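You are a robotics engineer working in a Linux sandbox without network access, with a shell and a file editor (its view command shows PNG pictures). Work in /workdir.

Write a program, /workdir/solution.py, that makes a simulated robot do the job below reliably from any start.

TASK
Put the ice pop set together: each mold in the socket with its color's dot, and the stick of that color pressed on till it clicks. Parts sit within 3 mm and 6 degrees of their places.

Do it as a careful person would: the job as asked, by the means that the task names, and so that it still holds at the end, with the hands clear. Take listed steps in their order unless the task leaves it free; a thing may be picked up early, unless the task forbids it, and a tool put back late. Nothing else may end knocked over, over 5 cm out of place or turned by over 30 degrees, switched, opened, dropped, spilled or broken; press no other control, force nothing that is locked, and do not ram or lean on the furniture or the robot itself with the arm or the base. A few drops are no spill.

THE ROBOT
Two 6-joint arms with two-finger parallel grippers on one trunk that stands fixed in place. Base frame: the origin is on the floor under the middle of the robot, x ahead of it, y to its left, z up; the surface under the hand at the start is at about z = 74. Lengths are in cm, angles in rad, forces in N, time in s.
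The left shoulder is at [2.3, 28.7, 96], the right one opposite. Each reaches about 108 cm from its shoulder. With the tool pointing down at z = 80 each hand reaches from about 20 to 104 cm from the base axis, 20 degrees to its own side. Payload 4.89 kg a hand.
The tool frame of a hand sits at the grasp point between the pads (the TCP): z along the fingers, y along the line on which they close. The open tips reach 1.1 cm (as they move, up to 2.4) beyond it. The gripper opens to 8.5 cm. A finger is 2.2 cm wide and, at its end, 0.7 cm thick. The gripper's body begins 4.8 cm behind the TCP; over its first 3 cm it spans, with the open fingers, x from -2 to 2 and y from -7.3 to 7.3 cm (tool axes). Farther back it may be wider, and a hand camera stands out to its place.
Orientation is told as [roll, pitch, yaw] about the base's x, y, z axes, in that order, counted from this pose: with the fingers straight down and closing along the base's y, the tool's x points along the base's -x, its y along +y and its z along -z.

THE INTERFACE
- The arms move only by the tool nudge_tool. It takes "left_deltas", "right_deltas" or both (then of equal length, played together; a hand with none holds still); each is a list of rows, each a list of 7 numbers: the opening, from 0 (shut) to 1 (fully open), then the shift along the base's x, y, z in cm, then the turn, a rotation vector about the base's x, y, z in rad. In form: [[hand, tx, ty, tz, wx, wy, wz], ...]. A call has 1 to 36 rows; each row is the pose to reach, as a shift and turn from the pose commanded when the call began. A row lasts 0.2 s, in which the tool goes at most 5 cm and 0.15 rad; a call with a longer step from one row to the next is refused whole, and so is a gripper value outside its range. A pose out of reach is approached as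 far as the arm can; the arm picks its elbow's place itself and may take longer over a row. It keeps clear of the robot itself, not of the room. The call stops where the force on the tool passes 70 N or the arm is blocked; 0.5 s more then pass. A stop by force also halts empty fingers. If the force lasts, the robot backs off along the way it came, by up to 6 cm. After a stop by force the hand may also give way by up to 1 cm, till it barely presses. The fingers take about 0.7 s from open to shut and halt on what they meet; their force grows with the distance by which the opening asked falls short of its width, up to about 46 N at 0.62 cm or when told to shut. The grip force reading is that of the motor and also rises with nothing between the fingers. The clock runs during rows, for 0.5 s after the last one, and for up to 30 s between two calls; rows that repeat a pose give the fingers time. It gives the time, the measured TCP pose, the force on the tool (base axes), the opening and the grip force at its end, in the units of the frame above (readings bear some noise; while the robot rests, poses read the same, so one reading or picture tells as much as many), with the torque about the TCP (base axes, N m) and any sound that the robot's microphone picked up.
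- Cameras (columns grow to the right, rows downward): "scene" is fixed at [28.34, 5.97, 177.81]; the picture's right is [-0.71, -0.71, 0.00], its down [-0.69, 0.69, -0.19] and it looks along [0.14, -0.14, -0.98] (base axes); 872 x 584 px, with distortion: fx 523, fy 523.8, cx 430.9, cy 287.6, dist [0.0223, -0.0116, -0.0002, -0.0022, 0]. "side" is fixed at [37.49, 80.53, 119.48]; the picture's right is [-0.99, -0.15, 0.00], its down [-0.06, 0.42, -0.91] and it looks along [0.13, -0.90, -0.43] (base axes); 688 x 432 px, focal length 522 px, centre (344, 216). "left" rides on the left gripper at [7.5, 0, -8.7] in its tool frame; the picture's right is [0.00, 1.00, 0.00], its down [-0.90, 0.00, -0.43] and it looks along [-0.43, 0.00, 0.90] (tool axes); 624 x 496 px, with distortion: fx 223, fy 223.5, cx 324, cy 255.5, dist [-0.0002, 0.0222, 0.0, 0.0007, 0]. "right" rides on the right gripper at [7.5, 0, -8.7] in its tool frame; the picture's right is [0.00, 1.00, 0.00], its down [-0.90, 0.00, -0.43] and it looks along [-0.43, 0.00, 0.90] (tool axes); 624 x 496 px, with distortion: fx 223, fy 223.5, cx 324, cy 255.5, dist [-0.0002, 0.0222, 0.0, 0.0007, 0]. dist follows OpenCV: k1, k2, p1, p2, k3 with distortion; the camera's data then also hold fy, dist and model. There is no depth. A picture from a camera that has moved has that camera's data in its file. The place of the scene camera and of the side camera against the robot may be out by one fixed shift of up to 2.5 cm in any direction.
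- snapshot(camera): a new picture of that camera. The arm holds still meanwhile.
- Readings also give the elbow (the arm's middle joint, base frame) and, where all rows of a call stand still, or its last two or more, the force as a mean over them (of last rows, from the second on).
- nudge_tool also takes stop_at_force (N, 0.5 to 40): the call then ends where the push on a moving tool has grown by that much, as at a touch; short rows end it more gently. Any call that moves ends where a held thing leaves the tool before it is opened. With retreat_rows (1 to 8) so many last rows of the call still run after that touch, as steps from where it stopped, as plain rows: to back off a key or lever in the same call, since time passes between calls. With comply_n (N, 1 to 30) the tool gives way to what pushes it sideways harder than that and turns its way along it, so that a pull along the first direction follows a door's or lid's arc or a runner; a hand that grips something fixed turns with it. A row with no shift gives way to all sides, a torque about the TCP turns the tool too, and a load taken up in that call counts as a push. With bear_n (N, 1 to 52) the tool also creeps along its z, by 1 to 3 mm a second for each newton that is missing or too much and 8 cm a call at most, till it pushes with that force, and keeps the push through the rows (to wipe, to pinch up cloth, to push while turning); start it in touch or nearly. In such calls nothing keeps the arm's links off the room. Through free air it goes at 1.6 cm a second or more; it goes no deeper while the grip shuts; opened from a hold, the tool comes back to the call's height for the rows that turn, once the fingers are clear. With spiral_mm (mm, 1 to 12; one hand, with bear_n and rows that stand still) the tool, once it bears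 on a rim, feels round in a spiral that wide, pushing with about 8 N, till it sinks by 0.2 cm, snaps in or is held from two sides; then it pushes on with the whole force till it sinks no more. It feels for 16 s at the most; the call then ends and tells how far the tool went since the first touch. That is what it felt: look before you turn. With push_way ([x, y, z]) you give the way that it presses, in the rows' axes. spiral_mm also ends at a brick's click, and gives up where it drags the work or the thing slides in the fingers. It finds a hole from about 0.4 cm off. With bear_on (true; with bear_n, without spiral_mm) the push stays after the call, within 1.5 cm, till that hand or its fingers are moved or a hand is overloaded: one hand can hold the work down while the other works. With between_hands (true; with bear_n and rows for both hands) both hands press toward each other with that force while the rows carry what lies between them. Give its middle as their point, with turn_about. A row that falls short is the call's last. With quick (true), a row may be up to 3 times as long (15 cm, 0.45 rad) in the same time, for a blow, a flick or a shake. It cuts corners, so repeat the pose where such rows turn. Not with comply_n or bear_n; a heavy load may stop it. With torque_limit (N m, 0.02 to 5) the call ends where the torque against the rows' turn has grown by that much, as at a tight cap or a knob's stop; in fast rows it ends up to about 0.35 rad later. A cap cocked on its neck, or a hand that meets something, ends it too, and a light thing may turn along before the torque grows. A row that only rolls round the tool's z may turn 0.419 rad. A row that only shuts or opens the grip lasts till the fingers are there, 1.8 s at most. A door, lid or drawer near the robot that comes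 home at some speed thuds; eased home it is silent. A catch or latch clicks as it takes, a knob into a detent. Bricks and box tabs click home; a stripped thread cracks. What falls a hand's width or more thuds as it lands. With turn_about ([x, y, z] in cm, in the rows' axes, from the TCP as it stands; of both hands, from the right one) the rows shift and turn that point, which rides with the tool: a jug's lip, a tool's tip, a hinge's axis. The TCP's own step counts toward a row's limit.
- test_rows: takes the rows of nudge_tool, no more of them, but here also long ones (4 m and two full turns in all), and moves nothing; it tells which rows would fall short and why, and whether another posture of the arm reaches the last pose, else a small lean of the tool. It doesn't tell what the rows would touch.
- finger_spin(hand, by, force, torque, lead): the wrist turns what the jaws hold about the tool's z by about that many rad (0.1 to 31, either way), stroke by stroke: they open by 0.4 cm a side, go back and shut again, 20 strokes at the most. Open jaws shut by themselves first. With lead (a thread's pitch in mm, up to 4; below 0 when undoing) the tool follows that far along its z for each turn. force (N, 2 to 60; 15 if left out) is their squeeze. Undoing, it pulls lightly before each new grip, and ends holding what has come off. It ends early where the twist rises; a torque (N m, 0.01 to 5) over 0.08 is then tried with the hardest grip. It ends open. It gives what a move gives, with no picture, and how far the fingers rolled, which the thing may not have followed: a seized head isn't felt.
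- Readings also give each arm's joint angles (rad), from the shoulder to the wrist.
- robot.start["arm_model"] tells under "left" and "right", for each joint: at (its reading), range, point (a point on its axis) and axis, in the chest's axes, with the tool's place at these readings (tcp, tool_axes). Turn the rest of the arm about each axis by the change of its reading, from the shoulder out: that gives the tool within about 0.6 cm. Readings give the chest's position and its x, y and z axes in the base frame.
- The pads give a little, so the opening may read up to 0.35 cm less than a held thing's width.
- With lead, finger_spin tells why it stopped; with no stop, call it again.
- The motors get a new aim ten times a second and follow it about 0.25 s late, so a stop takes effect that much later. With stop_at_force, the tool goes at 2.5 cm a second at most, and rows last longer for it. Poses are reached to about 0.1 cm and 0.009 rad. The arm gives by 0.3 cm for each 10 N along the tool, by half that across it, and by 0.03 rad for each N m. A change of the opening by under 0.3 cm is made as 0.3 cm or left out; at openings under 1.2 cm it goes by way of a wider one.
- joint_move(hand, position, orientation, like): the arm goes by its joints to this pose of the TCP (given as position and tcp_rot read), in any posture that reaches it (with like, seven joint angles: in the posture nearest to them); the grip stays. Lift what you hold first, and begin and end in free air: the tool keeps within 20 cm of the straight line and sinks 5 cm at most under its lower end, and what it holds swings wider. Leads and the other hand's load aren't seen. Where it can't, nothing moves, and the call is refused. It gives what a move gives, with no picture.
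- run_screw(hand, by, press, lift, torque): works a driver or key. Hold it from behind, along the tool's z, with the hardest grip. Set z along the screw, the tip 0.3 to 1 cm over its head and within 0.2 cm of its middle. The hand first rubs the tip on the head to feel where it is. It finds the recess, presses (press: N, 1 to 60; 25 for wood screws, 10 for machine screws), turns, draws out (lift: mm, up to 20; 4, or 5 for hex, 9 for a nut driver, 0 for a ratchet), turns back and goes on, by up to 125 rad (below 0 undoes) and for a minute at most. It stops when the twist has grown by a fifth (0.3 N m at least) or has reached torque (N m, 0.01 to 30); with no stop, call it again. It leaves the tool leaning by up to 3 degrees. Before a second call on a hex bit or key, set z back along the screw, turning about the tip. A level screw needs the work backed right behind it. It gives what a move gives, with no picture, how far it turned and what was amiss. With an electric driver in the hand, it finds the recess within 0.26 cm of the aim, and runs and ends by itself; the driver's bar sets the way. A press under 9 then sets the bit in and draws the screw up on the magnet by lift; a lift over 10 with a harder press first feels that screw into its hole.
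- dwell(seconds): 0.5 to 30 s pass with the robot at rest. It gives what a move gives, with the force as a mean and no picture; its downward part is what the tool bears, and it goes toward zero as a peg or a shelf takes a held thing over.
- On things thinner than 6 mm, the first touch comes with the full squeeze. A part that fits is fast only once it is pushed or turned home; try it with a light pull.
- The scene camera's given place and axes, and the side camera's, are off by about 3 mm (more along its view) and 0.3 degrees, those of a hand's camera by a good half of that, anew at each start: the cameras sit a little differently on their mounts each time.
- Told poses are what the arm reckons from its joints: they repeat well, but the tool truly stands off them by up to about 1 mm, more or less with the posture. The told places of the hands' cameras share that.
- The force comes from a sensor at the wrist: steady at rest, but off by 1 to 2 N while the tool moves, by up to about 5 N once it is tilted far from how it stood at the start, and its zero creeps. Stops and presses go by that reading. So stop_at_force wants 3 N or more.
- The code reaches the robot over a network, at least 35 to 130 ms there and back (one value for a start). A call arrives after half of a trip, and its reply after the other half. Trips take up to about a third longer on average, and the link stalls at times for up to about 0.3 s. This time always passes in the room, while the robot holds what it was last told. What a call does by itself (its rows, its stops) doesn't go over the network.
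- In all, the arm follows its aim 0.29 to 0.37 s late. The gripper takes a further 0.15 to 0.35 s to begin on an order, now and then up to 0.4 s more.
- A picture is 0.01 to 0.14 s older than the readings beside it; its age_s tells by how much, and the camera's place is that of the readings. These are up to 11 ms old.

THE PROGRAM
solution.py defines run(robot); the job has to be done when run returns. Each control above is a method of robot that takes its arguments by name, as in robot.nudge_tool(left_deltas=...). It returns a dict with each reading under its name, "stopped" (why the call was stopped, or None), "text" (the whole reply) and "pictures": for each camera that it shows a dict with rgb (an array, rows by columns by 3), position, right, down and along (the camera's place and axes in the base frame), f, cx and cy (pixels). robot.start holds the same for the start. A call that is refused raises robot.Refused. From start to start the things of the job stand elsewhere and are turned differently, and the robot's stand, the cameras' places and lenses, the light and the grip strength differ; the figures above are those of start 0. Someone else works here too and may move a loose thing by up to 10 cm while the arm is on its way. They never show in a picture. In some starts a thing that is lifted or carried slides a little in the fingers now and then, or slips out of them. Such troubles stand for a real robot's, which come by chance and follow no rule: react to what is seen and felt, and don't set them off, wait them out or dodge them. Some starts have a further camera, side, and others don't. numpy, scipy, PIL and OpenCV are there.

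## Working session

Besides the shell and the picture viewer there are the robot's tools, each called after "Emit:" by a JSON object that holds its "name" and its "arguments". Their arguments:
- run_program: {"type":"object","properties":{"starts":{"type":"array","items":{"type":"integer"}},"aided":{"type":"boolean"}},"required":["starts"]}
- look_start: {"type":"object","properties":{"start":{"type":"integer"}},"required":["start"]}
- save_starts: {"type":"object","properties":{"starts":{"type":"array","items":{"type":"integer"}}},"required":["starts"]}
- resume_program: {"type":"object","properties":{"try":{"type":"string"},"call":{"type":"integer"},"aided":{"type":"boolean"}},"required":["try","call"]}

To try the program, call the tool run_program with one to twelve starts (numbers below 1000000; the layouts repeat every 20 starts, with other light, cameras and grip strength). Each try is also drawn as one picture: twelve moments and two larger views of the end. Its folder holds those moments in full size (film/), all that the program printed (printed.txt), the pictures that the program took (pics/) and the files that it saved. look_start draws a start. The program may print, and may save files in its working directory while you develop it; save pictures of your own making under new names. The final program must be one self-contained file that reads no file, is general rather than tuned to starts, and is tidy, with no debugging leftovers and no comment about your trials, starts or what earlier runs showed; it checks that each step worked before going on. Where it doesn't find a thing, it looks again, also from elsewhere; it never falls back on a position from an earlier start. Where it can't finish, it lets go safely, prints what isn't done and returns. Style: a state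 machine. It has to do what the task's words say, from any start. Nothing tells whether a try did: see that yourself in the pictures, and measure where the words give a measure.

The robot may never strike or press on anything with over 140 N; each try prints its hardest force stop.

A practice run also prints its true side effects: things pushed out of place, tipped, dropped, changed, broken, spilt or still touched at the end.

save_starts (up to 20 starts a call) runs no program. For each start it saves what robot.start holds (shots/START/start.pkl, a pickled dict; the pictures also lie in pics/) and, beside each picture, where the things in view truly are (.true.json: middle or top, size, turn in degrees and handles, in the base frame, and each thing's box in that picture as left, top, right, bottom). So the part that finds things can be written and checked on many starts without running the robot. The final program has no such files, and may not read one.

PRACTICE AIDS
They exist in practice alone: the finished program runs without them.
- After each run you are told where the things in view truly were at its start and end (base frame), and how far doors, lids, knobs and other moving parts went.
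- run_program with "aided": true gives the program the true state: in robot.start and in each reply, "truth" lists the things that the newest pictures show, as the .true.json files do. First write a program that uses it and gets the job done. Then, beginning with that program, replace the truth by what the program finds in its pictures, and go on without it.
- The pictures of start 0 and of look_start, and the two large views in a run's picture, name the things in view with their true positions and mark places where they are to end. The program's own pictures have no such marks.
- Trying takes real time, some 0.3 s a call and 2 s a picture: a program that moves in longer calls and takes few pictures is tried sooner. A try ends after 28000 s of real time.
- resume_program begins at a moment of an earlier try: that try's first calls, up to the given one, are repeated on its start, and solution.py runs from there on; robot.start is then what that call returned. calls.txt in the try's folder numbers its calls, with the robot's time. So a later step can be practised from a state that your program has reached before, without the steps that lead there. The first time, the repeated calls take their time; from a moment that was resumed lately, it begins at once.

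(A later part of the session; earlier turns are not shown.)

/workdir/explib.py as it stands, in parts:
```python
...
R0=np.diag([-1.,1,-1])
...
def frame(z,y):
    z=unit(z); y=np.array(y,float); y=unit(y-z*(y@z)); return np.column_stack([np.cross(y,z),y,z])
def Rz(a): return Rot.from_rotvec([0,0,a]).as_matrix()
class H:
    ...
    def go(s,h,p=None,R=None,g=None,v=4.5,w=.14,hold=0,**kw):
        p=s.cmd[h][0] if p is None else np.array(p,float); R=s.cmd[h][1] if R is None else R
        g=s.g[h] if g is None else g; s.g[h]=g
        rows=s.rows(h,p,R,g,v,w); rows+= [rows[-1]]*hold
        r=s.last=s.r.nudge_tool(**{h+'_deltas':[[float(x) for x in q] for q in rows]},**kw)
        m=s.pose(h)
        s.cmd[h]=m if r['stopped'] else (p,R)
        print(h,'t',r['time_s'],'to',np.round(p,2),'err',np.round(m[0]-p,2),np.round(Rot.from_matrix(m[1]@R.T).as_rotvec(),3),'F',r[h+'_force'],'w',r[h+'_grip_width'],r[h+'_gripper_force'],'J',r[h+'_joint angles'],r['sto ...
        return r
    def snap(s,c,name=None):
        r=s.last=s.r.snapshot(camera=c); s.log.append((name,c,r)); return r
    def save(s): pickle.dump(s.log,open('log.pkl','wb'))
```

```bash
cd /workdir; ls runs/004_start0 runs/004_start0/pics; head -c 5000 runs/004_start0/printed.txt | tail -c 3200; cat runs/004_start0/calls.txt | head; python3 -c "
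import pickle,cv2,numpy as np
L=pickle.load(open('runs/004_start0/log.pkl','rb'))
ims=[r['pictures'][c]['rgb'][:,:,::-1] for n,c,r in L]
print(len(ims))
cv2.imwrite('v/a.png',np.vstack([np.hstack(ims[1:3]),np.hstack(ims[3:5])]))
cv2.imwrite('v/b.png',np.vstack([np.hstack(ims[5:8]),np.hstack(ims[8:11])]))
"
```

```text
runs/004_start0:
calls.txt
film
film.png
log.pkl
pics
printed.txt
solution.py

runs/004_start0/pics:
000_left.json
000_left.png
000_right.json
000_right.png
000_scene.json
000_scene.png
000_side.json
000_side.png
002_right.json
002_right.png
007_right.json
007_right.png
010_right.json
010_right.png
014_right.json
014_right.png
018_right.json
018_right.png
022_right.json
022_right.png
024_right.json
024_right.png
027_right.json
027_right.png
030_right.json
030_right.png
035_left.json
035_left.png
037_left.json
037_left.png
t_force: [-0.5, 0.0, -0.3]
left_ft_torque: [0.0, -0.07, 0.0]
left_grip_width: 8.53
left_gripper_force: 0.1
left_joint angles: [0.269, 0.246, 0.0, 1.613, 1.859, 1.571, 0.269]
left_elbow: [15.8, 38.6, 137.2]
right_position: [49.98, -5.0, 99.99]
right_tcp_rot: [-0.002, 0.0, 0.0]
right_force: [0.6, -0.2, -0.5]
right_ft_torque: [0.03, 0.09, 0.02]
right_grip_width: 8.53
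right_gripper_force: 0.1
right_joint angles: [0.464, 0.215, 0.0, 1.703, 1.918, 1.573, 0.464]
right_elbow: [13.8, -37.31, 137.51]
right joints allow a turn about the tool's z of: [2.443, -3.491]
chest position: [-0.01, 0.01, 96.01]
chest axes: [[1.0, 0.0001, 0.0], [-0.0001, 1.0, -0.0001], [0.0, 0.0001, 1.0]]
dict_keys(['stopped', 'text', 'time_s', 'left_position', 'left_tcp_rot', 'left_force', 'left_ft_torque', 'left_grip_width', 'left_gripper_force', 'left_joint angles', 'left_elbow', 'right_position', 'right_tcp_rot', 'right_force', 'right_ft_torque', 'right_grip_width', 'right_gripper_force', 'right_joint angles', 'right_elbow', "right joints allow a turn about the tool's z of", 'chest position', 'chest axes', 'truth', 'pictures'])
taken
dict_keys(['stopped', 'text', 'taken', 'truth', 'pictures'])
left t 4.0 to [ 55.  30. 102.] err [ 0.01  0.04 -0.03] [-0.002  0.     0.   ] F [-0.5, -0.7, -0.5] w 8.53 0.1 J [-0.03, 0.033, 0.0, 1.857, 1.89, 1.569, -0.03] None [] {}
right t 5.3 to [43.9 -3.9 88.6] err [-0.06 -0.03 -0.05] [ 0.    -0.002  0.   ] F [0.3, -0.4, 0.1] w 8.53 0.1 J [0.536, 0.265, 0.0, 1.972, 2.239, 1.573, 0.538] None [] {}
right t 6.3 to [43.9 -3.9 81.6] err [-0.06  0.   -0.06] [0.    0.002 0.   ] F [0.6, 0.4, -0.2] w 8.53 0.1 J [0.536, 0.393, 0.0, 2.032, 2.423, 1.571, 0.536] None [] {}
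right t 7.6 to [43.83 -3.54 88.6 ] err [-0.01  0.01 -0.05] [-0.003  0.001  0.003] F [-0.2, -0.1, -0.5] w 8.53 0.1 J [0.543, 0.272, 0.0, 1.962, 2.232, 1.571, 0.169] None [] {}
right t 8.7 to [43.83 -3.54 81.6 ] err [-0.05 -0.03 -0.02] [-0.003  0.002  0.002] F [0.1, -0.3, 0.0] w 8.53 0.0 J [0.543, 0.394, 0.0, 2.025, 2.416, 1.571, 0.171] None [] {}
right t 11.7 to [43.26 -4.83 88.6 ] err [-0.01 -0.04 -0.02] [-0.002 -0.001 -0.004] F [0.3, -0.6, -0.6] w 8.53 0.0 J [0.527, 0.243, 0.0, 2.0, 2.243, 1.573, 1.731] None [] {}
right t 12.9 to [43.26 -4.83 81.6 ] err [ 0.03 -0.01 -0.02] [-0.003  0.001 -0.001] F [0.4, 0.4, -0.3] w 8.53 0.0 J [0.527, 0.372, 0.0, 2.061, 2.433, 1.573, 1.728] None [] {}
right t 17.2 to [43.26 -2.97 88.6 ] err [-0.02  0.05  0.  ] [ 0.002 -0.002 -0.001] F [0.0, 0.3, -0.4] w 8.53 0.0 J [0.559, 0.271, 0.0, 1.965, 2.239, 1.569, -0.641] None [] {}
right t 18.2 to [43.26 -2.97 81.6 ] err [-0.07 -0.05  0.02] [ 0.004 -0.001 -0.004] F [0.1, 0.1, -0.1] w 8.53 0.0 J [0.557, 0.393, 0.0, 2.028, 2.424, 1.569, -0.639] None [] {}
right t 20.9 to [ 50.  -5. 100.] err [-0.02  0.03  0.04] [ 0.002 -0.004  0.   ] F [0.4, -0.1, -0.6] w 8.53 0.1 J [0.464, 0.213, 0.0, 1.705, 1.922, 1.571, 0.464] None [] {}
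right t 22.5 to [60. -3. 84.] err [-0.03  0.02  0.04] [0.    0.    0.002] F [0.1, -0.3, -0.3] w 8.53 0.0 J [0.422, 0.588, 0.0, 1.613, 2.203, 1.571, 0.421] None [] {}
right t 23.6 to [60. -9. 84.] err [-0.06 -0.05  0.01] [ 0.003 -0.003  0.002] F [0.9, 0.6, -0.8] w 8.53 0.0 J [0.333, 0.522, 0.0, 1.71 2.4 s nudge_tool
2 2.5 s snapshot
3 4.0 s nudge_tool
4 5.3 s nudge_tool
5 6.3 s nudge_tool
6 6.4 s snapshot
7 7.6 s nudge_tool
8 8.7 s nudge_tool
9 8.7 s snapshot
10 11.7 s nudge_tool
11
```

View /workdir/v/a.png

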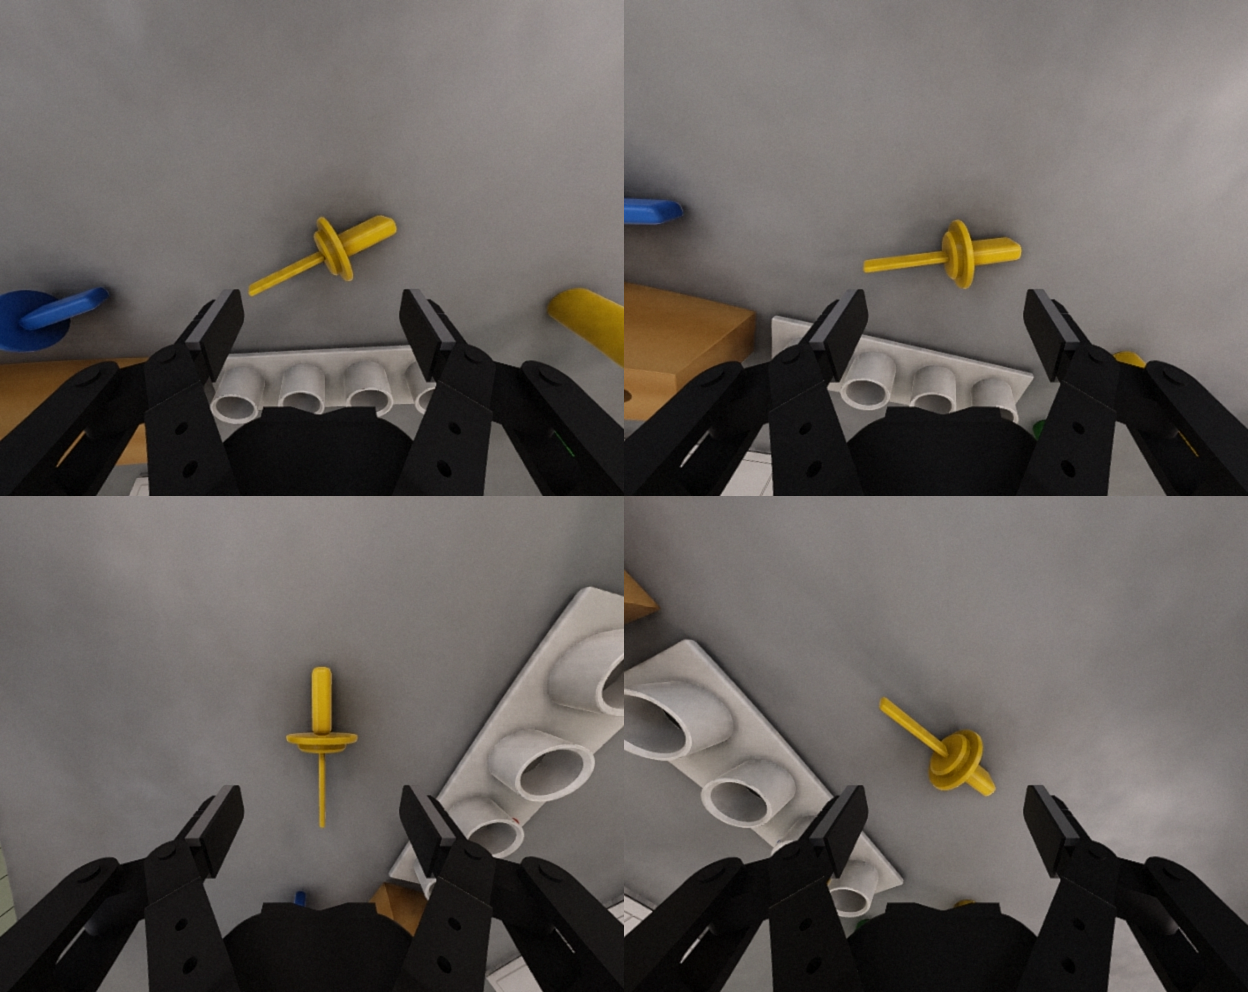

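View /workdir/v/b.png

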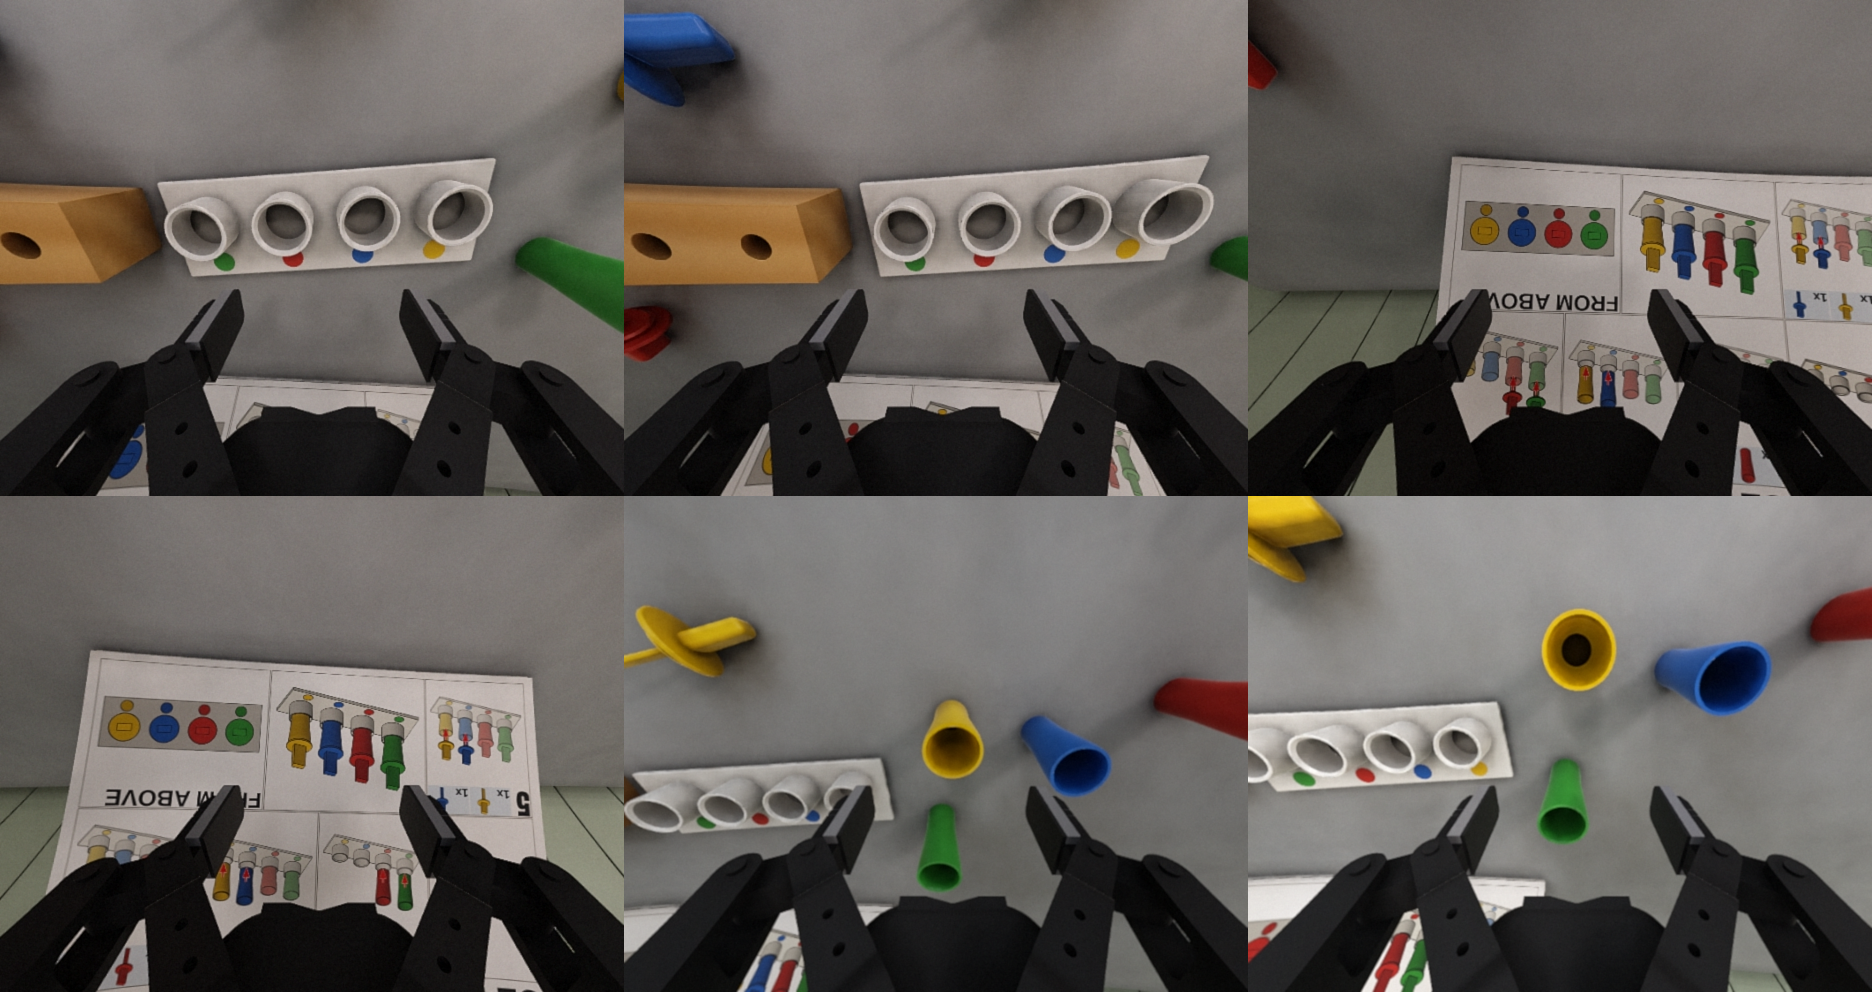

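```bash
cd /workdir; python3 -c "
import pickle,cv2,numpy as np
L=pickle.load(open('runs/004_start0/log.pkl','rb'))
ims=[r['pictures'][c]['rgb'][:,:,::-1] for n,c,r in L]
def z(im,x,y,w=180,h=180,k=3.5): return cv2.resize(im[y:y+h,x:x+w],None,fx=k,fy=k,interpolation=cv2.INTER_CUBIC)
cv2.imwrite('v/a.png',np.vstack([np.hstack([z(ims[2],230,160),z(ims[3],230,160)]),np.hstack([z(ims[4],230,160),z(ims[6],230,140)])]))
"
```

```text
(no output)
```

View /workdir/v/a.png

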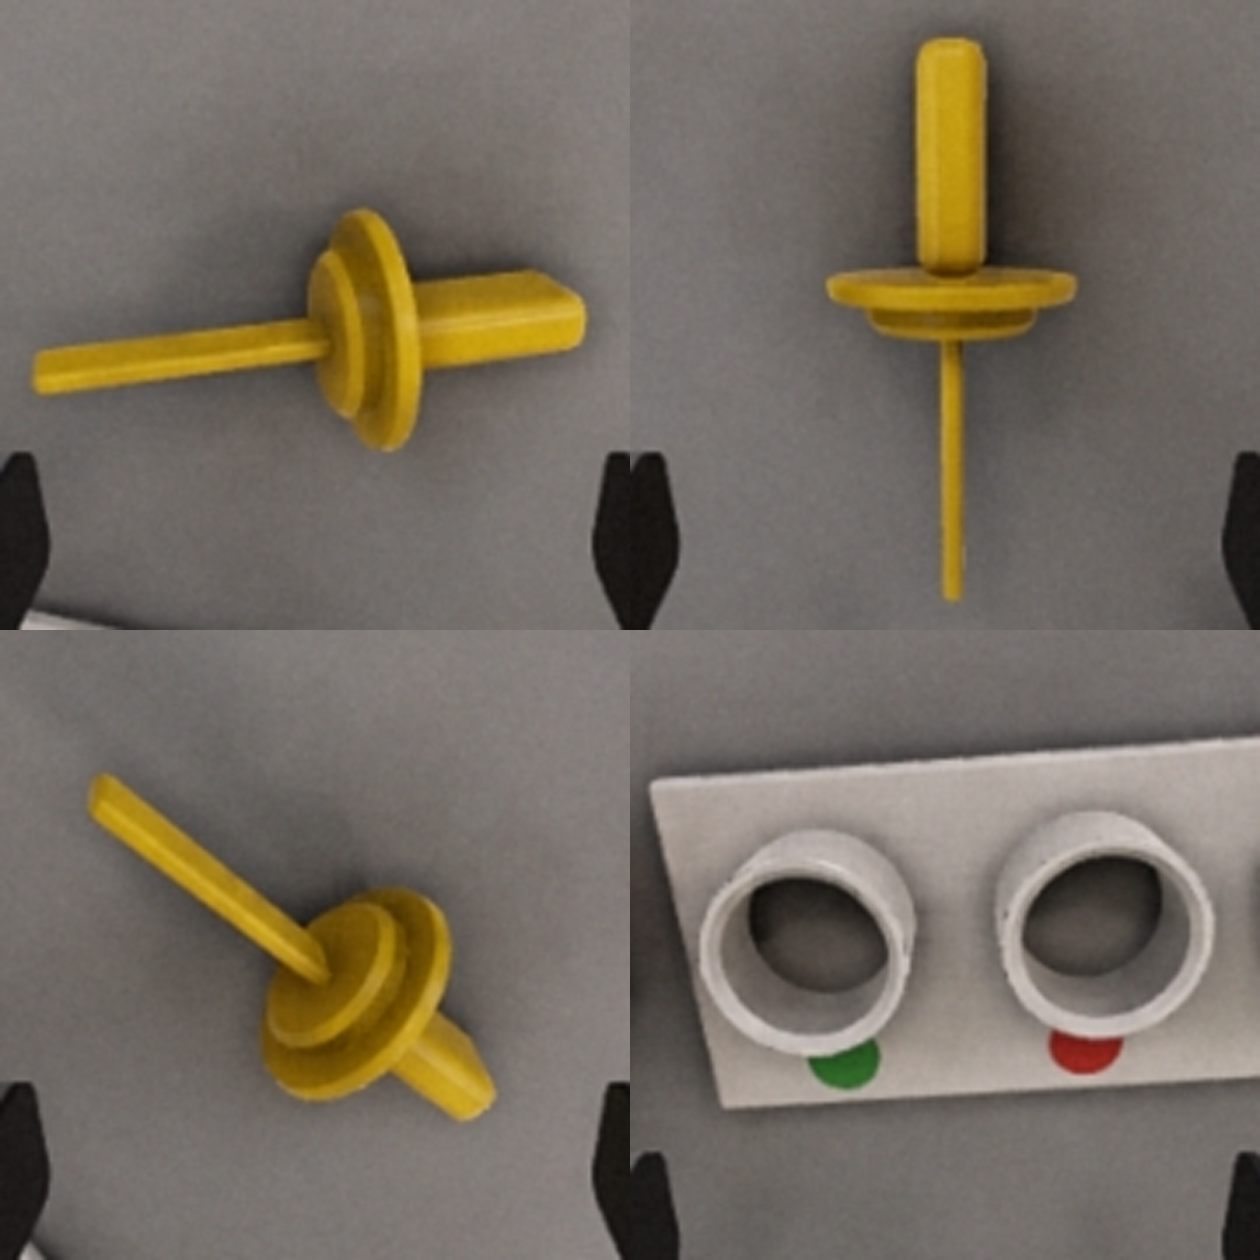

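```bash
cd /workdir; cat > hs.py <<'EOF'
import pickle,json,glob,numpy as np,cv2
st={}
for i in range(40):
    s=pickle.load(open(f'shots/{i}/start.pkl','rb'))
    for c in ('left','right','scene'):
        rgb=s['pictures'][c]['rgb']; 
        f=rgb.astype(np.float32); hsv=cv2.cvtColor(f/255,cv2.COLOR_RGB2HSV)
        g=(hsv[...,1]<.2)&(hsv[...,2]>.2)
        m=np.median(f[g],0); st.setdefault('gray '+c,[]).append([*(m/m.mean()),m.mean()])
        hsv=cv2.cvtColor(f/(m/m.mean())/255,cv2.COLOR_RGB2HSV)
        for t in json.load(open(f'shots/{i}/pics/000_{c}.true.json'))['things']:
            if 'leaf' in t['name'] or 'stand' in t['name']: continue
            l,tp,r,b=[max(0,v) for v in t['box']]
            h=hsv[tp:b,l:r].reshape(-1,3); h=h[(h[:,1]>.45)&(h[:,2]>.12)]
            col=t['name'].split()[0]; h0={'red':0,'green':120,'blue':220,'yellow':47,'drying':30}[col]
            h[:,0]=(h[:,0]-h0+180)%360-180+h0
            h=h[abs(h[:,0]-h0)<30]
            if len(h)>150: st.setdefault(col+' '+c,[]).append([*np.percentile(h[:,0],[10,50,90]),*np.percentile(h[:,1],[50,90]),np.median(h[:,2])])
np.set_printoptions(precision=2,suppress=True,linewidth=200)
for k in sorted(st): print(k,len(st[k]),*np.percentile(st[k],[3,50,97],axis=0))
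EOF
python3 hs.py
```

```text
Traceback (most recent call last):
  File "/workdir/hs.py", line 13, in <module>
    l,tp,r,b=[max(0,v) for v in t['box']]
                                ~^^^^^^^
KeyError: 'box'
```

```bash
cd /workdir; sed -i "s/if 'leaf' in t\['name'\]/if 'box' not in t or 'leaf' in t['name']/" hs.py; python3 hs.py
```

```text
blue left 58 [214.94 216.96 220.01   0.67   0.76   0.25] [216.83 219.12 222.25   0.78   0.95   0.4 ] [218.52 220.82 225.43   0.91   1.     0.56]
blue right 53 [215.43 217.14 219.05   0.63   0.74   0.26] [217.39 218.95 221.51   0.75   0.85   0.42] [218.88 220.57 223.61   0.82   0.95   0.55]
blue scene 80 [216.44 217.79 219.64   0.64   0.76   0.27] [217.66 219.51 223.01   0.72   0.9    0.41] [219.52 221.62 226.04   0.91   1.     0.54]
drying left 31 [26.82 32.06 33.71  0.58  0.68  0.38] [32.01 33.74 35.9   0.65  0.73  0.52] [33.61 37.37 39.86  0.71  0.78  0.73]
drying right 40 [30.88 33.01 34.19  0.52  0.59  0.55] [33.54 35.48 37.45  0.57  0.65  0.65] [34.96 37.7  39.96  0.62  0.73  0.76]
drying scene 38 [27.88 31.89 32.95  0.55  0.62  0.49] [32.25 34.54 36.09  0.6   0.67  0.61] [33.96 36.41 38.98  0.64  0.78  0.7 ]
gray left 40 [ 1.02  0.99  0.89 95.82] [  1.06   1.01   0.93 132.33] [  1.11   1.03   0.98 165.41]
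gray right 40 [ 0.99  1.    0.89 97.35] [  1.05   1.02   0.93 116.17] [  1.1    1.04   1.   148.36]
gray scene 40 [ 1.    1.01  0.89 94.34] [  1.05   1.02   0.93 113.33] [  1.09   1.03   0.98 136.25]
green left 61 [107.25 111.52 114.78   0.57   0.68   0.24] [112.42 115.12 117.67   0.63   0.81   0.38] [116.23 118.47 121.08   0.8    0.9    0.51]
green right 58 [107.07 112.95 115.16   0.52   0.63   0.26] [112.24 116.06 118.94   0.62   0.71   0.36] [116.4  119.1  122.7    0.7    0.85   0.51]
green scene 75 [107.56 112.25 115.29   0.53   0.66   0.22] [113.21 116.47 119.26   0.59   0.8    0.35] [116.87 119.71 122.52   0.79   0.96   0.47]
red left 59 [0.   2.38 3.66 0.7  0.83 0.31] [1.81 4.   5.13 0.82 0.97 0.47] [3.62 5.06 8.48 0.94 1.   0.63]
red right 59 [0.   2.53 3.8  0.67 0.8  0.35] [2.4  3.84 5.31 0.78 0.87 0.44] [ 3.76  5.29 14.3   0.84  1.    0.59]
red scene 78 [-0.44  1.45  2.79  0.64  0.8   0.3 ] [1.34 3.48 5.03 0.76 0.98 0.43] [ 3.39  4.8  10.71  0.92  1.    0.59]
yellow left 62 [33.61 42.01 47.26  0.75  0.9   0.39] [39.35 46.49 49.87  0.91  1.    0.58] [44.37 49.86 53.93  0.97  1.    0.74]
yellow right 62 [36.84 43.55 45.9   0.75  0.91  0.39] [41.45 45.89 49.11  0.9   0.99  0.52] [44.44 48.27 52.76  0.95  1.    0.68]
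yellow scene 77 [34.61 42.26 45.43  0.69  0.89  0.35] [38.57 45.51 48.73  0.85  1.    0.52] [44.58 47.86 51.39  0.94  1.    0.69]
```

```bash
cd /workdir; cat > fit0.py <<'EOF'
import pickle,numpy as np,cv2
from scipy.optimize import least_squares
from scipy.ndimage import map_coordinates
from scipy.spatial.transform import Rotation as Rot
np.set_printoptions(precision=3,suppress=True,linewidth=200)
HUE={'red':3,'green':117,'blue':220,'yellow':47}
class V:
    def __init__(s,p):
        s.rgb=p['rgb']; s.o=np.array(p['position']); A=np.array([p['right'],p['down'],p['along']]); U,_,W=np.linalg.svd(A); s.A=U@W
        s.K=np.array([[p['f'],0,p['cx']],[0,p.get('fy',p['f']),p['cy']],[0,0,1]]); s.d=np.array(p.get('dist',np.zeros(5)),float); s.f=p['f']
        f=s.rgb.astype(np.float32)/255; hsv=cv2.cvtColor(f,cv2.COLOR_RGB2HSV); m=np.median(f[(hsv[...,1]<.2)&(hsv[...,2]>.2)],0)
        s.img=f/(m/m.mean()); s.hsv=cv2.cvtColor(cv2.GaussianBlur(s.img,(0,0),.7),cv2.COLOR_RGB2HSV)
    def flat(s,P): c=(P-s.o)@s.A.T; return c[:,:2]/c[:,2:]*s.f
    def pix(s,P): return cv2.projectPoints((P-s.o)@s.A.T,np.zeros(3),np.zeros(3),s.K,s.d)[0][:,0]-.5
    def und(s,p): return cv2.undistortPoints((np.array(p,float)+.5).reshape(-1,1,2),s.K,s.d)[:,0]*s.f
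    def edge(s,col,near):
        h=s.hsv; m=((abs((h[...,0]-HUE[col]+180)%360-180)<16)&(h[...,1]>.4)&(h[...,2]>.06)).astype(np.uint8)
        n,lab,stt,cen=cv2.connectedComponentsWithStats(m); u=s.pix(near[None])[0]
        k=min([i for i in range(1,n) if stt[i,4]>100],key=lambda i:np.linalg.norm(cen[i]-u)); m=(lab==k).astype(np.uint8)
        c=max(cv2.findContours(m,cv2.RETR_EXTERNAL,cv2.CHAIN_APPROX_NONE)[0],key=len)[:,0].astype(float)
        t=np.roll(c,-2,0)-np.roll(c,2,0); t/=np.linalg.norm(t,axis=1)[:,None]+1e-9; nr=np.c_[-t[:,1],t[:,0]]
        ch=s.img.max(2)-s.img.min(2); ch=cv2.GaussianBlur(ch,(0,0),.6)
        q=np.arange(-3,3.1,.25); P=c[:,None]+q[None,:,None]*nr[:,None]; pr=map_coordinates(ch,[P[...,1],P[...,0]],order=3)
        g=np.maximum(-np.gradient(pr,axis=1),0)**3; off=(g*q).sum(1)/(g.sum(1)+1e-12)
        return c+off[:,None]*nr
def sd(pts,polys):
    out=[]
    for p in polys:
        h=p[cv2.convexHull(p.astype(np.float32),returnPoints=False)[:,0]]; e=np.roll(h,-1,0)-h; n=np.c_[e[:,1],-e[:,0]]; n/=np.linalg.norm(n,axis=1)[:,None]+1e-12
        out.append((pts@n.T-(n*h).sum(1)).max(1))
    return np.min(out,0)
a=np.linspace(0,2*np.pi,48,endpoint=False)
def ring(r,z): return np.c_[r*np.cos(a),r*np.sin(a),a*0+z]
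def box(w,t,z0,z1,r):
    return np.array([[sx*(w/2-r*(1-(k==0))),sy*(t/2-r*(1-(k==1))),z+sz*r*(1-(k==2))] for sx in(-1,1) for sy in(-1,1) for z,sz in((z0,1),(z1,-1)) for k in range(3)])
def stick(s):
    hw,ht,hl,dr,dt,pr,pl,bw,bt,bl,rr=s
    return [box(hw,ht,0,hl,rr),np.r_[ring(dr,0),ring(dr,dt)],np.r_[ring(pr,0),ring(pr,-pl)],box(bw,bt,-bl,0,.04)]
if __name__=='__main__':
    L=pickle.load(open('runs/004_start0/log.pkl','rb'))
    vs=[V(r['pictures'][c]) for n,c,r in L]
    c=np.array([42.9,-3.9,76.6]); W=vs[1:5]; E=[v.und(v.edge('yellow',c)) for v in W]
    R=Rot.from_euler('yz',[106,111],degrees=True)
    def res(x):
        Rm=(Rot.from_rotvec(x[3:6])*R).as_matrix(); out=[]
        for v,e in zip(W,E):
            out.append(sd(e,[v.flat(p@Rm.T+x[:3]-x[6:9]@v.A) for p in stick(x[9:])]))
        return np.r_[np.concatenate(out),x[6:9]*3]
    x=np.r_[c,np.zeros(6),2.2,1.2,4.4,2.35,.4,1.6,.6,.9,.35,6.2,.15]
    r=least_squares(res,x,loss='soft_l1',f_scale=.5); x=r.x; Rm=(Rot.from_rotvec(x[3:6])*R)
    print(x,np.std(r.fun),Rm.as_euler('zyz',degrees=True))
    print('centre',x[:3]+Rm.apply([0,0,(x[11]-x[18])/2]), 'low',[ (p@Rm.as_matrix().T+x[:3])[:,2].min() for p in stick(x[9:])])
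    # molds
    W=vs[9:11]; M={'yellow':[48.7,17.3],'blue':[50.2,26.1],'green':[61.2,16.2]}
    E={(i,k):v.und(v.edge(k,np.r_[M[k],78])) for i,v in enumerate(W) for k in M}
    def res(x):
        out=[]
        for (i,k),e in E.items():
            j=list(M).index(k); v=W[i]
            out.append(sd(e,[v.flat(np.r_[ring(x[0],0),ring(x[1],8.5)]+np.r_[x[3+2*j:5+2*j],74+x[2]])]))
        return np.concatenate(out)
    r=least_squares(res,np.r_[1.5,2.05,0,np.ravel(list(M.values()))],loss='soft_l1',f_scale=.5); print(r.x,np.std(r.fun))
    for i,k in((0,'blue'),(1,'green')):
        v=W[i]; j=list(M).index(k); x=r.x
        im=cv2.resize(v.rgb[:,:,::-1],None,fx=6,fy=6,interpolation=cv2.INTER_CUBIC)
        p=v.pix(np.r_[ring(x[0],0),ring(x[1],8.5)]+np.r_[x[3+2*j:5+2*j],74+x[2]])*6+2.5
        cv2.polylines(im,[cv2.convexHull(p.astype(np.int32))],True,(255,255,255),1); m=p.mean(0).astype(int)
        cv2.imwrite(f'v/m{i}.png',im[m[1]-350:m[1]+350,m[0]-350:m[0]+350])
    cv2.imwrite('v/a.png',np.hstack([cv2.imread(f'v/m{i}.png') for i in(0,1)]))
EOF
python3 fit0.py
```

```text
[42.582 -3.007 77.815 -0.007 -0.005  0.009  0.152  0.625 -5.32   2.646  1.463  5.735  2.932  0.42   1.981  0.762  1.34   0.458  7.6    0.342] 0.5421663083686796 [ -0.126 106.455 111.479]
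centre [42.909 -3.839 78.079] low [np.float64(75.01774295339266), np.float64(74.88449782913384), np.float64(75.91571114411889), np.float64(77.18339277663623)]
[ 1.499  2.029 -0.093 48.945 17.279 50.464 26.098 61.476 16.203] 0.4250992477426669
```

View /workdir/v/a.png

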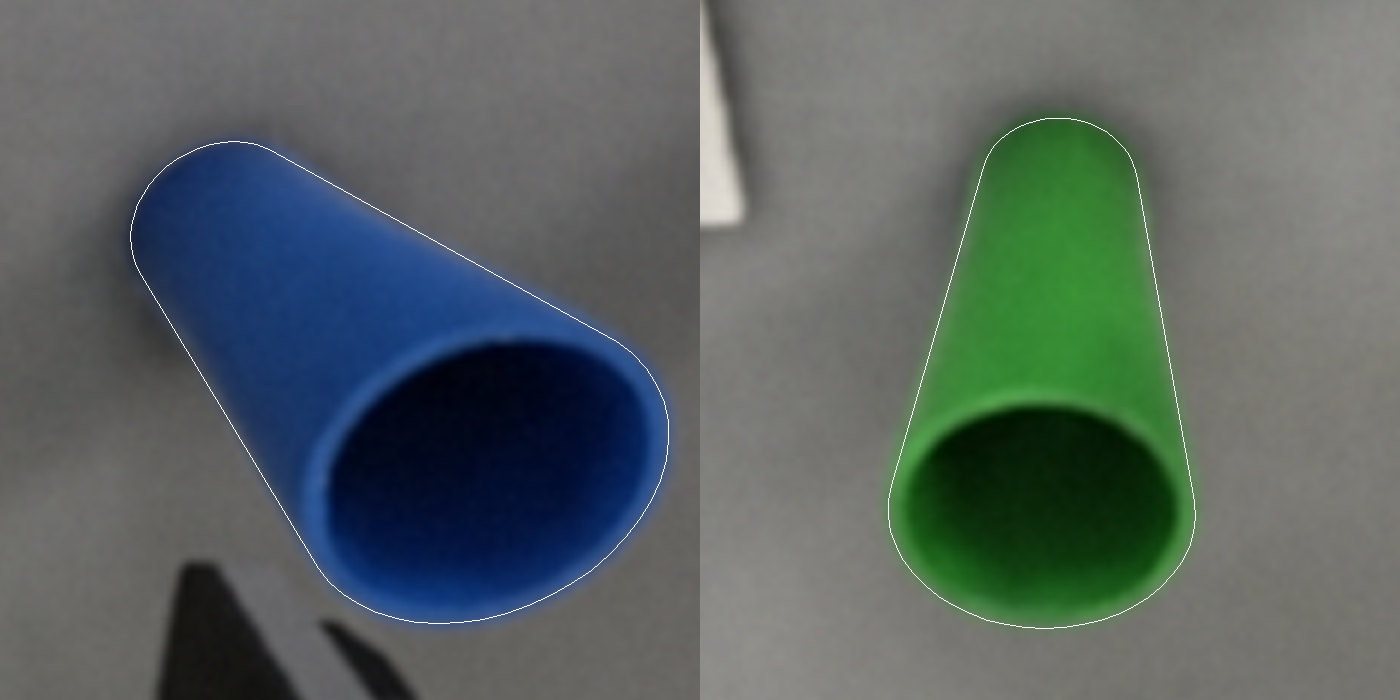

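```bash
cd /workdir; cat > fit1.py <<'EOF'
from fit0 import *
L=pickle.load(open('runs/004_start0/log.pkl','rb'))
vs=[V(r['pictures'][c]) for n,c,r in L]
c=np.array([42.9,-3.9,76.6]); W=vs[1:5]; E=[v.und(v.edge('yellow',c)) for v in W]
R=Rot.from_euler('yz',[106,111],degrees=True)
def res(x):
    Rm=(Rot.from_rotvec(x[3:6])*R).as_matrix(); out=[]
    for v,e in zip(W,E):
        out.append(sd(e,[v.flat(p@Rm.T+x[:3]-x[6:9]@v.A) for p in stick(x[9:])]))
    return np.r_[np.concatenate(out),x[6:9]*.1,(x[11]+x[18]-10.6)*300,(x[2]+(x[11]-x[18])/2*Rm[2,2]-76.56)*100]
x=np.r_[c,np.zeros(6),2.2,1.2,4.4,2.35,.4,1.6,.6,.9,.35,6.2,.15]
r=least_squares(res,x,loss='soft_l1',f_scale=.5); x=r.x; Rm=(Rot.from_rotvec(x[3:6])*R)
print(x,np.std(r.fun),Rm.as_euler('zyz',degrees=True))
print('centre',x[:3]+Rm.apply([0,0,(x[11]-x[18])/2]), 'low',[ (p@Rm.as_matrix().T+x[:3])[:,2].min() for p in stick(x[9:])])
off=x[6:9]
W=vs[9:11]; M={'yellow':[48.7,17.3],'blue':[50.2,26.1],'green':[61.2,16.2]}
E={(i,k):v.und(v.edge(k,np.r_[M[k],78])) for i,v in enumerate(W) for k in M}
def res(x):
    out=[]
    for (i,k),e in E.items():
        j=list(M).index(k); v=W[i]; o=np.r_[x[3+2*j:5+2*j],74+x[2]]
        out.append(sd(e,[v.flat(np.r_[ring(x[0],0),ring(x[9],x[10])]+o),v.flat(np.r_[ring(x[9],x[10]),ring(x[1],8.5)]+o)]))
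    return np.concatenate(out)
r=least_squares(res,np.r_[1.5,2.05,0,np.ravel(list(M.values())),1.55,3],loss='soft_l1',f_scale=.5); print(r.x,np.std(r.fun))
rows=[]
for v in (vs[5],vs[6]):
  v.o=v.o+off@v.A
  for z in (74.6,77.6):
    k=50; X,Y=np.meshgrid(np.arange(-14*k,14*k)/k,np.arange(-5*k,5*k)/k)
    P=Rot.from_euler('z',94,degrees=True).apply(np.c_[X.ravel(),-Y.ravel(),X.ravel()*0])+[58.2,-2.7,z]
    u=v.pix(P).astype(np.float32).reshape(*X.shape,2); im=cv2.remap(v.rgb[:,:,::-1],u[...,0],u[...,1],cv2.INTER_CUBIC)
    im[::k,::2]=(0,255,255); im[::2,::k]=(0,255,255); im[5*k]=(0,0,255); im[:,14*k]=(0,0,255); rows.append(im)
cv2.imwrite('v/a.png',np.vstack(rows[:2]))
EOF
python3 fit1.py
```

```text
[42.642 -3.191 76.351 -0.008  0.003  0.007  0.113 -0.029 -0.016  2.081  1.161  4.559  2.331  0.335  1.567  0.61   1.059  0.366  6.041  0.268] 0.3900626024338505 [  0.358 106.383 111.51 ]
centre [42.903 -3.853 76.56 ] low [np.float64(74.14108923759827), np.float64(74.02094148946539), np.float64(74.84789521251427), np.float64(75.85367429671366)]
[ 1.552  2.04  -0.126 48.95  17.28  50.469 26.115 61.505 16.2    1.613  2.913] 0.29928972352673566
```

View /workdir/v/a.png

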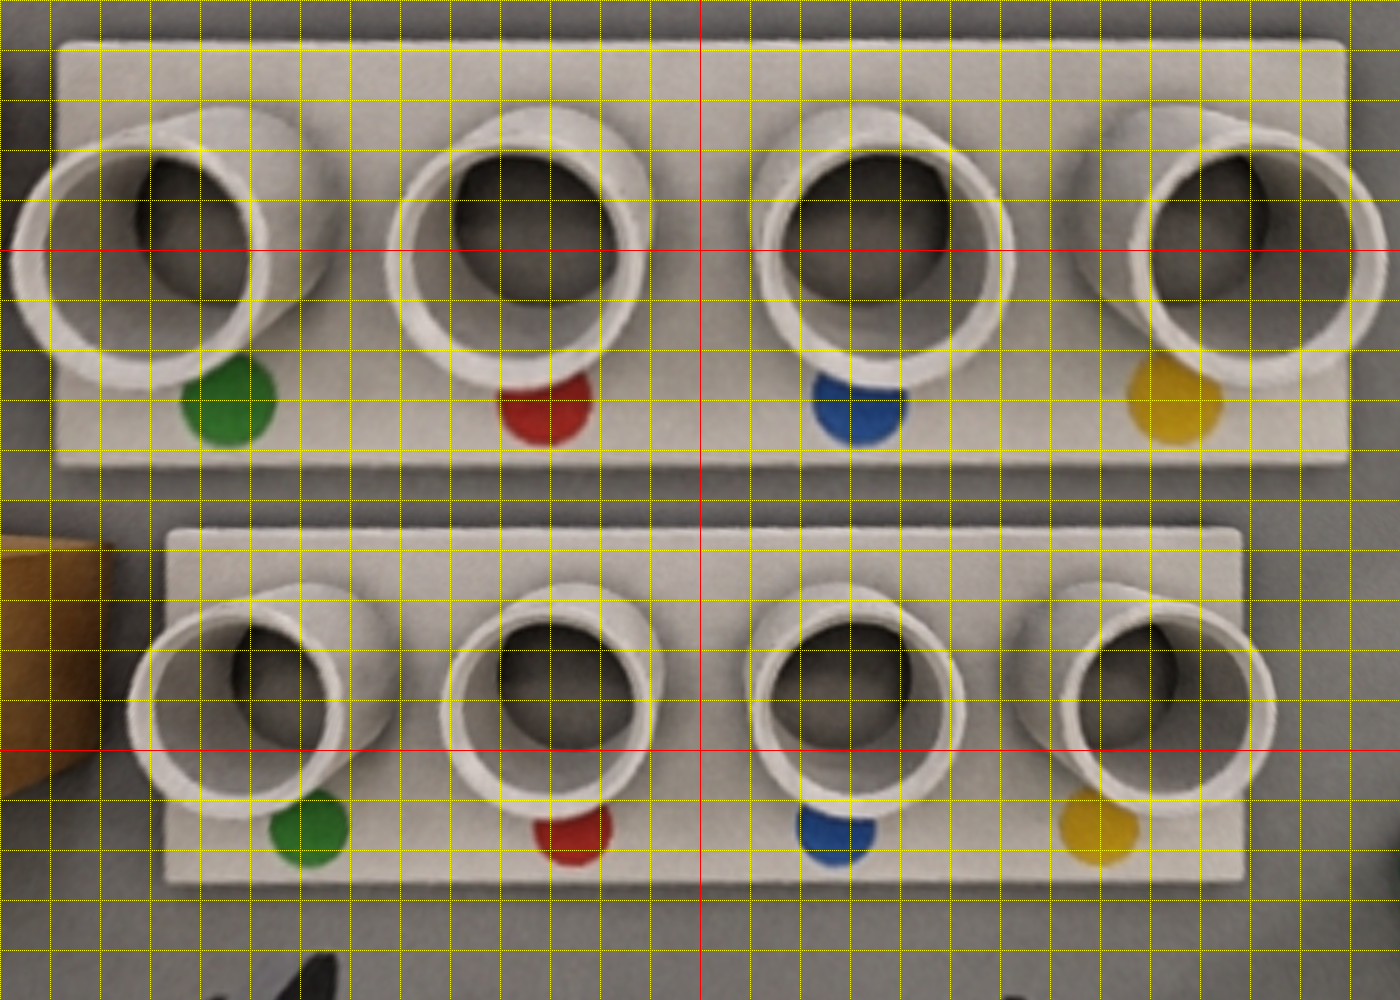

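```bash
cd /workdir; sed -i "s/s.last=s.r.snapshot(camera=c); s.log.append((name,c,r)); return r/s.r.snapshot(camera=c); s.log.append((name,c,r,{k:v for k,v in s.last.items() if k!='pictures'})); return r/" explib.py
python3 - <<'EOF'
s=open('explib.py').read()
s=s.replace("list(r.get('pictures',{})),kw)","kw,[l for l in r['text'].split('\\n') if not l.startswith(('left_','right_','chest','time','left joints','right joints'))])")
open('explib.py','w').write(s)
EOF
cat explib.py > solution.py; cat >> solution.py <<'EOF'
def tr(h,c,*names):
    r=h.snap(c)
    for t in r['truth']:
        if any(n in t['name'] for n in names): print('   ',t['name'],t['centre'],t['yaw'],t['tilt'])
def run(robot):
    h=H(robot)
    S=Rz(np.radians(94)); sock=lambda i:np.array([58.2,-2.7,74])+S@[(i-1.5)*6.24,.8,0]
    h.go('right',[45,-40,102])
    Rs=Rz(np.radians(94))@R0
    Rs=Rz(np.radians(-86))@R0
    h.go('left',[48.7,17.3,95],R0,g=.7)
    h.go('left',[48.7,17.3,83.0]); h.go('left',g=3.7/8.5); tr(h,'left','yellow ice pop mold')
    h.go('left',[48.7,17.3,95]); tr(h,'left','yellow ice pop mold')
    p=sock(3)
    h.go('left',p+[0,0,21],Rs); tr(h,'left','yellow ice pop mold')
    h.go('left',p+[0,0,13.4],Rs); tr(h,'left','yellow ice pop mold')
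    h.go('left',p+[0,0,8.6],v=.5,stop_at_force=6); tr(h,'left','yellow ice pop mold','stand')
    h.go('left',g=.65); h.go('left',p+[0,0,25]); tr(h,'left','yellow ice pop mold','stand')
    h.go('left',[50,25,100],Rz(-np.pi/2)@R0,g=.35)
    # stick
    M=Rot.from_euler('yz',[106.4,111.5],degrees=True).as_matrix(); o=np.array([42.64,-3.19,76.35]); up=M[:,2]
    q=o-3.2*up; RA=frame([0,0,-1],M[:,1]); 
    if RA[0,0]>0: RA=frame([0,0,-1],-M[:,1])
    print('blade toward camera',-up@RA[:,0])
    pA=q+[0,0,1.5]
    h.go('right',pA+[0,0,15],RA,g=.25); h.go('right',pA+[0,0,4]); tr(h,'right','yellow ice pop stick'); h.go('right',pA); tr(h,'right','yellow ice pop stick')
    h.go('right',g=0); tr(h,'right','yellow ice pop stick')
    h.go('right',pA+[0,0,17]); tr(h,'right','yellow ice pop stick')
    a=np.radians(53); up2=np.array([0,np.sin(a),np.cos(a)]); o2=np.array([45,2,93.])
    for sg in(1,-1):
        M2=frame(up2,[sg,0,0]); R2=M2@M.T@RA
        if R2[1,2]>0 and R2[2,2]<0: break
    p2=o2+M2@M.T@(pA-o); print(R2,p2)
    h.go('right',p2,R2); tr(h,'right','yellow ice pop stick')
    RB=frame(-up2,[1,0,0]); 
    if RB[2,0]<0: RB=frame(-up2,[-1,0,0])
    print(RB)
    t=robot.test_rows(left_deltas=[[.35,*map(float,o2+up2*3-h.cmd['left'][0]),*map(float,Rot.from_matrix(RB@h.cmd['left'][1].T).as_rotvec())]]); print(t)
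    t=robot.test_rows(left_deltas=[[.35,70,0,0,0,0,0]]); print(t)
    t=robot.test_rows(left_deltas=[[.35,*map(float,o2-up2*6-h.cmd['left'][0]),*map(float,Rot.from_matrix(RB@h.cmd['left'][1].T).as_rotvec())]]); print(t)
    h.go('left',o2+up2*9,RB); tr(h,'left','yellow ice pop stick'); tr(h,'right');tr(h,'scene');tr(h,'side')
    h.go('left',o2+up2*3.1,v=2); tr(h,'left'); tr(h,'right')
    h.go('left',g=0); h.go('right',g=.25); h.go('right',p2-R2[:,2]*8); tr(h,'left','yellow ice pop stick'); tr(h,'right')
    h.go('right',[45,-30,102],R0)
    h.go('left',p+[0,0,21],Rs); tr(h,'left','yellow ice pop')
    h.go('left',p+[0,0,13],Rs); tr(h,'left','yellow ice pop')
    for z in (12.2,11.9,11.6,11.3,11,10.7,10.4):
        h.go('left',p+[0,0,z],v=.3,hold=2); tr(h,'side','yellow ice pop')
        if h.last['left_force'][2]>45: break
    h.go('left',g=.3); h.go('left',p+[0,0,22]); tr(h,'left','yellow ice pop','stand')
    h.save()
EOF
```

```text
(no output)
```

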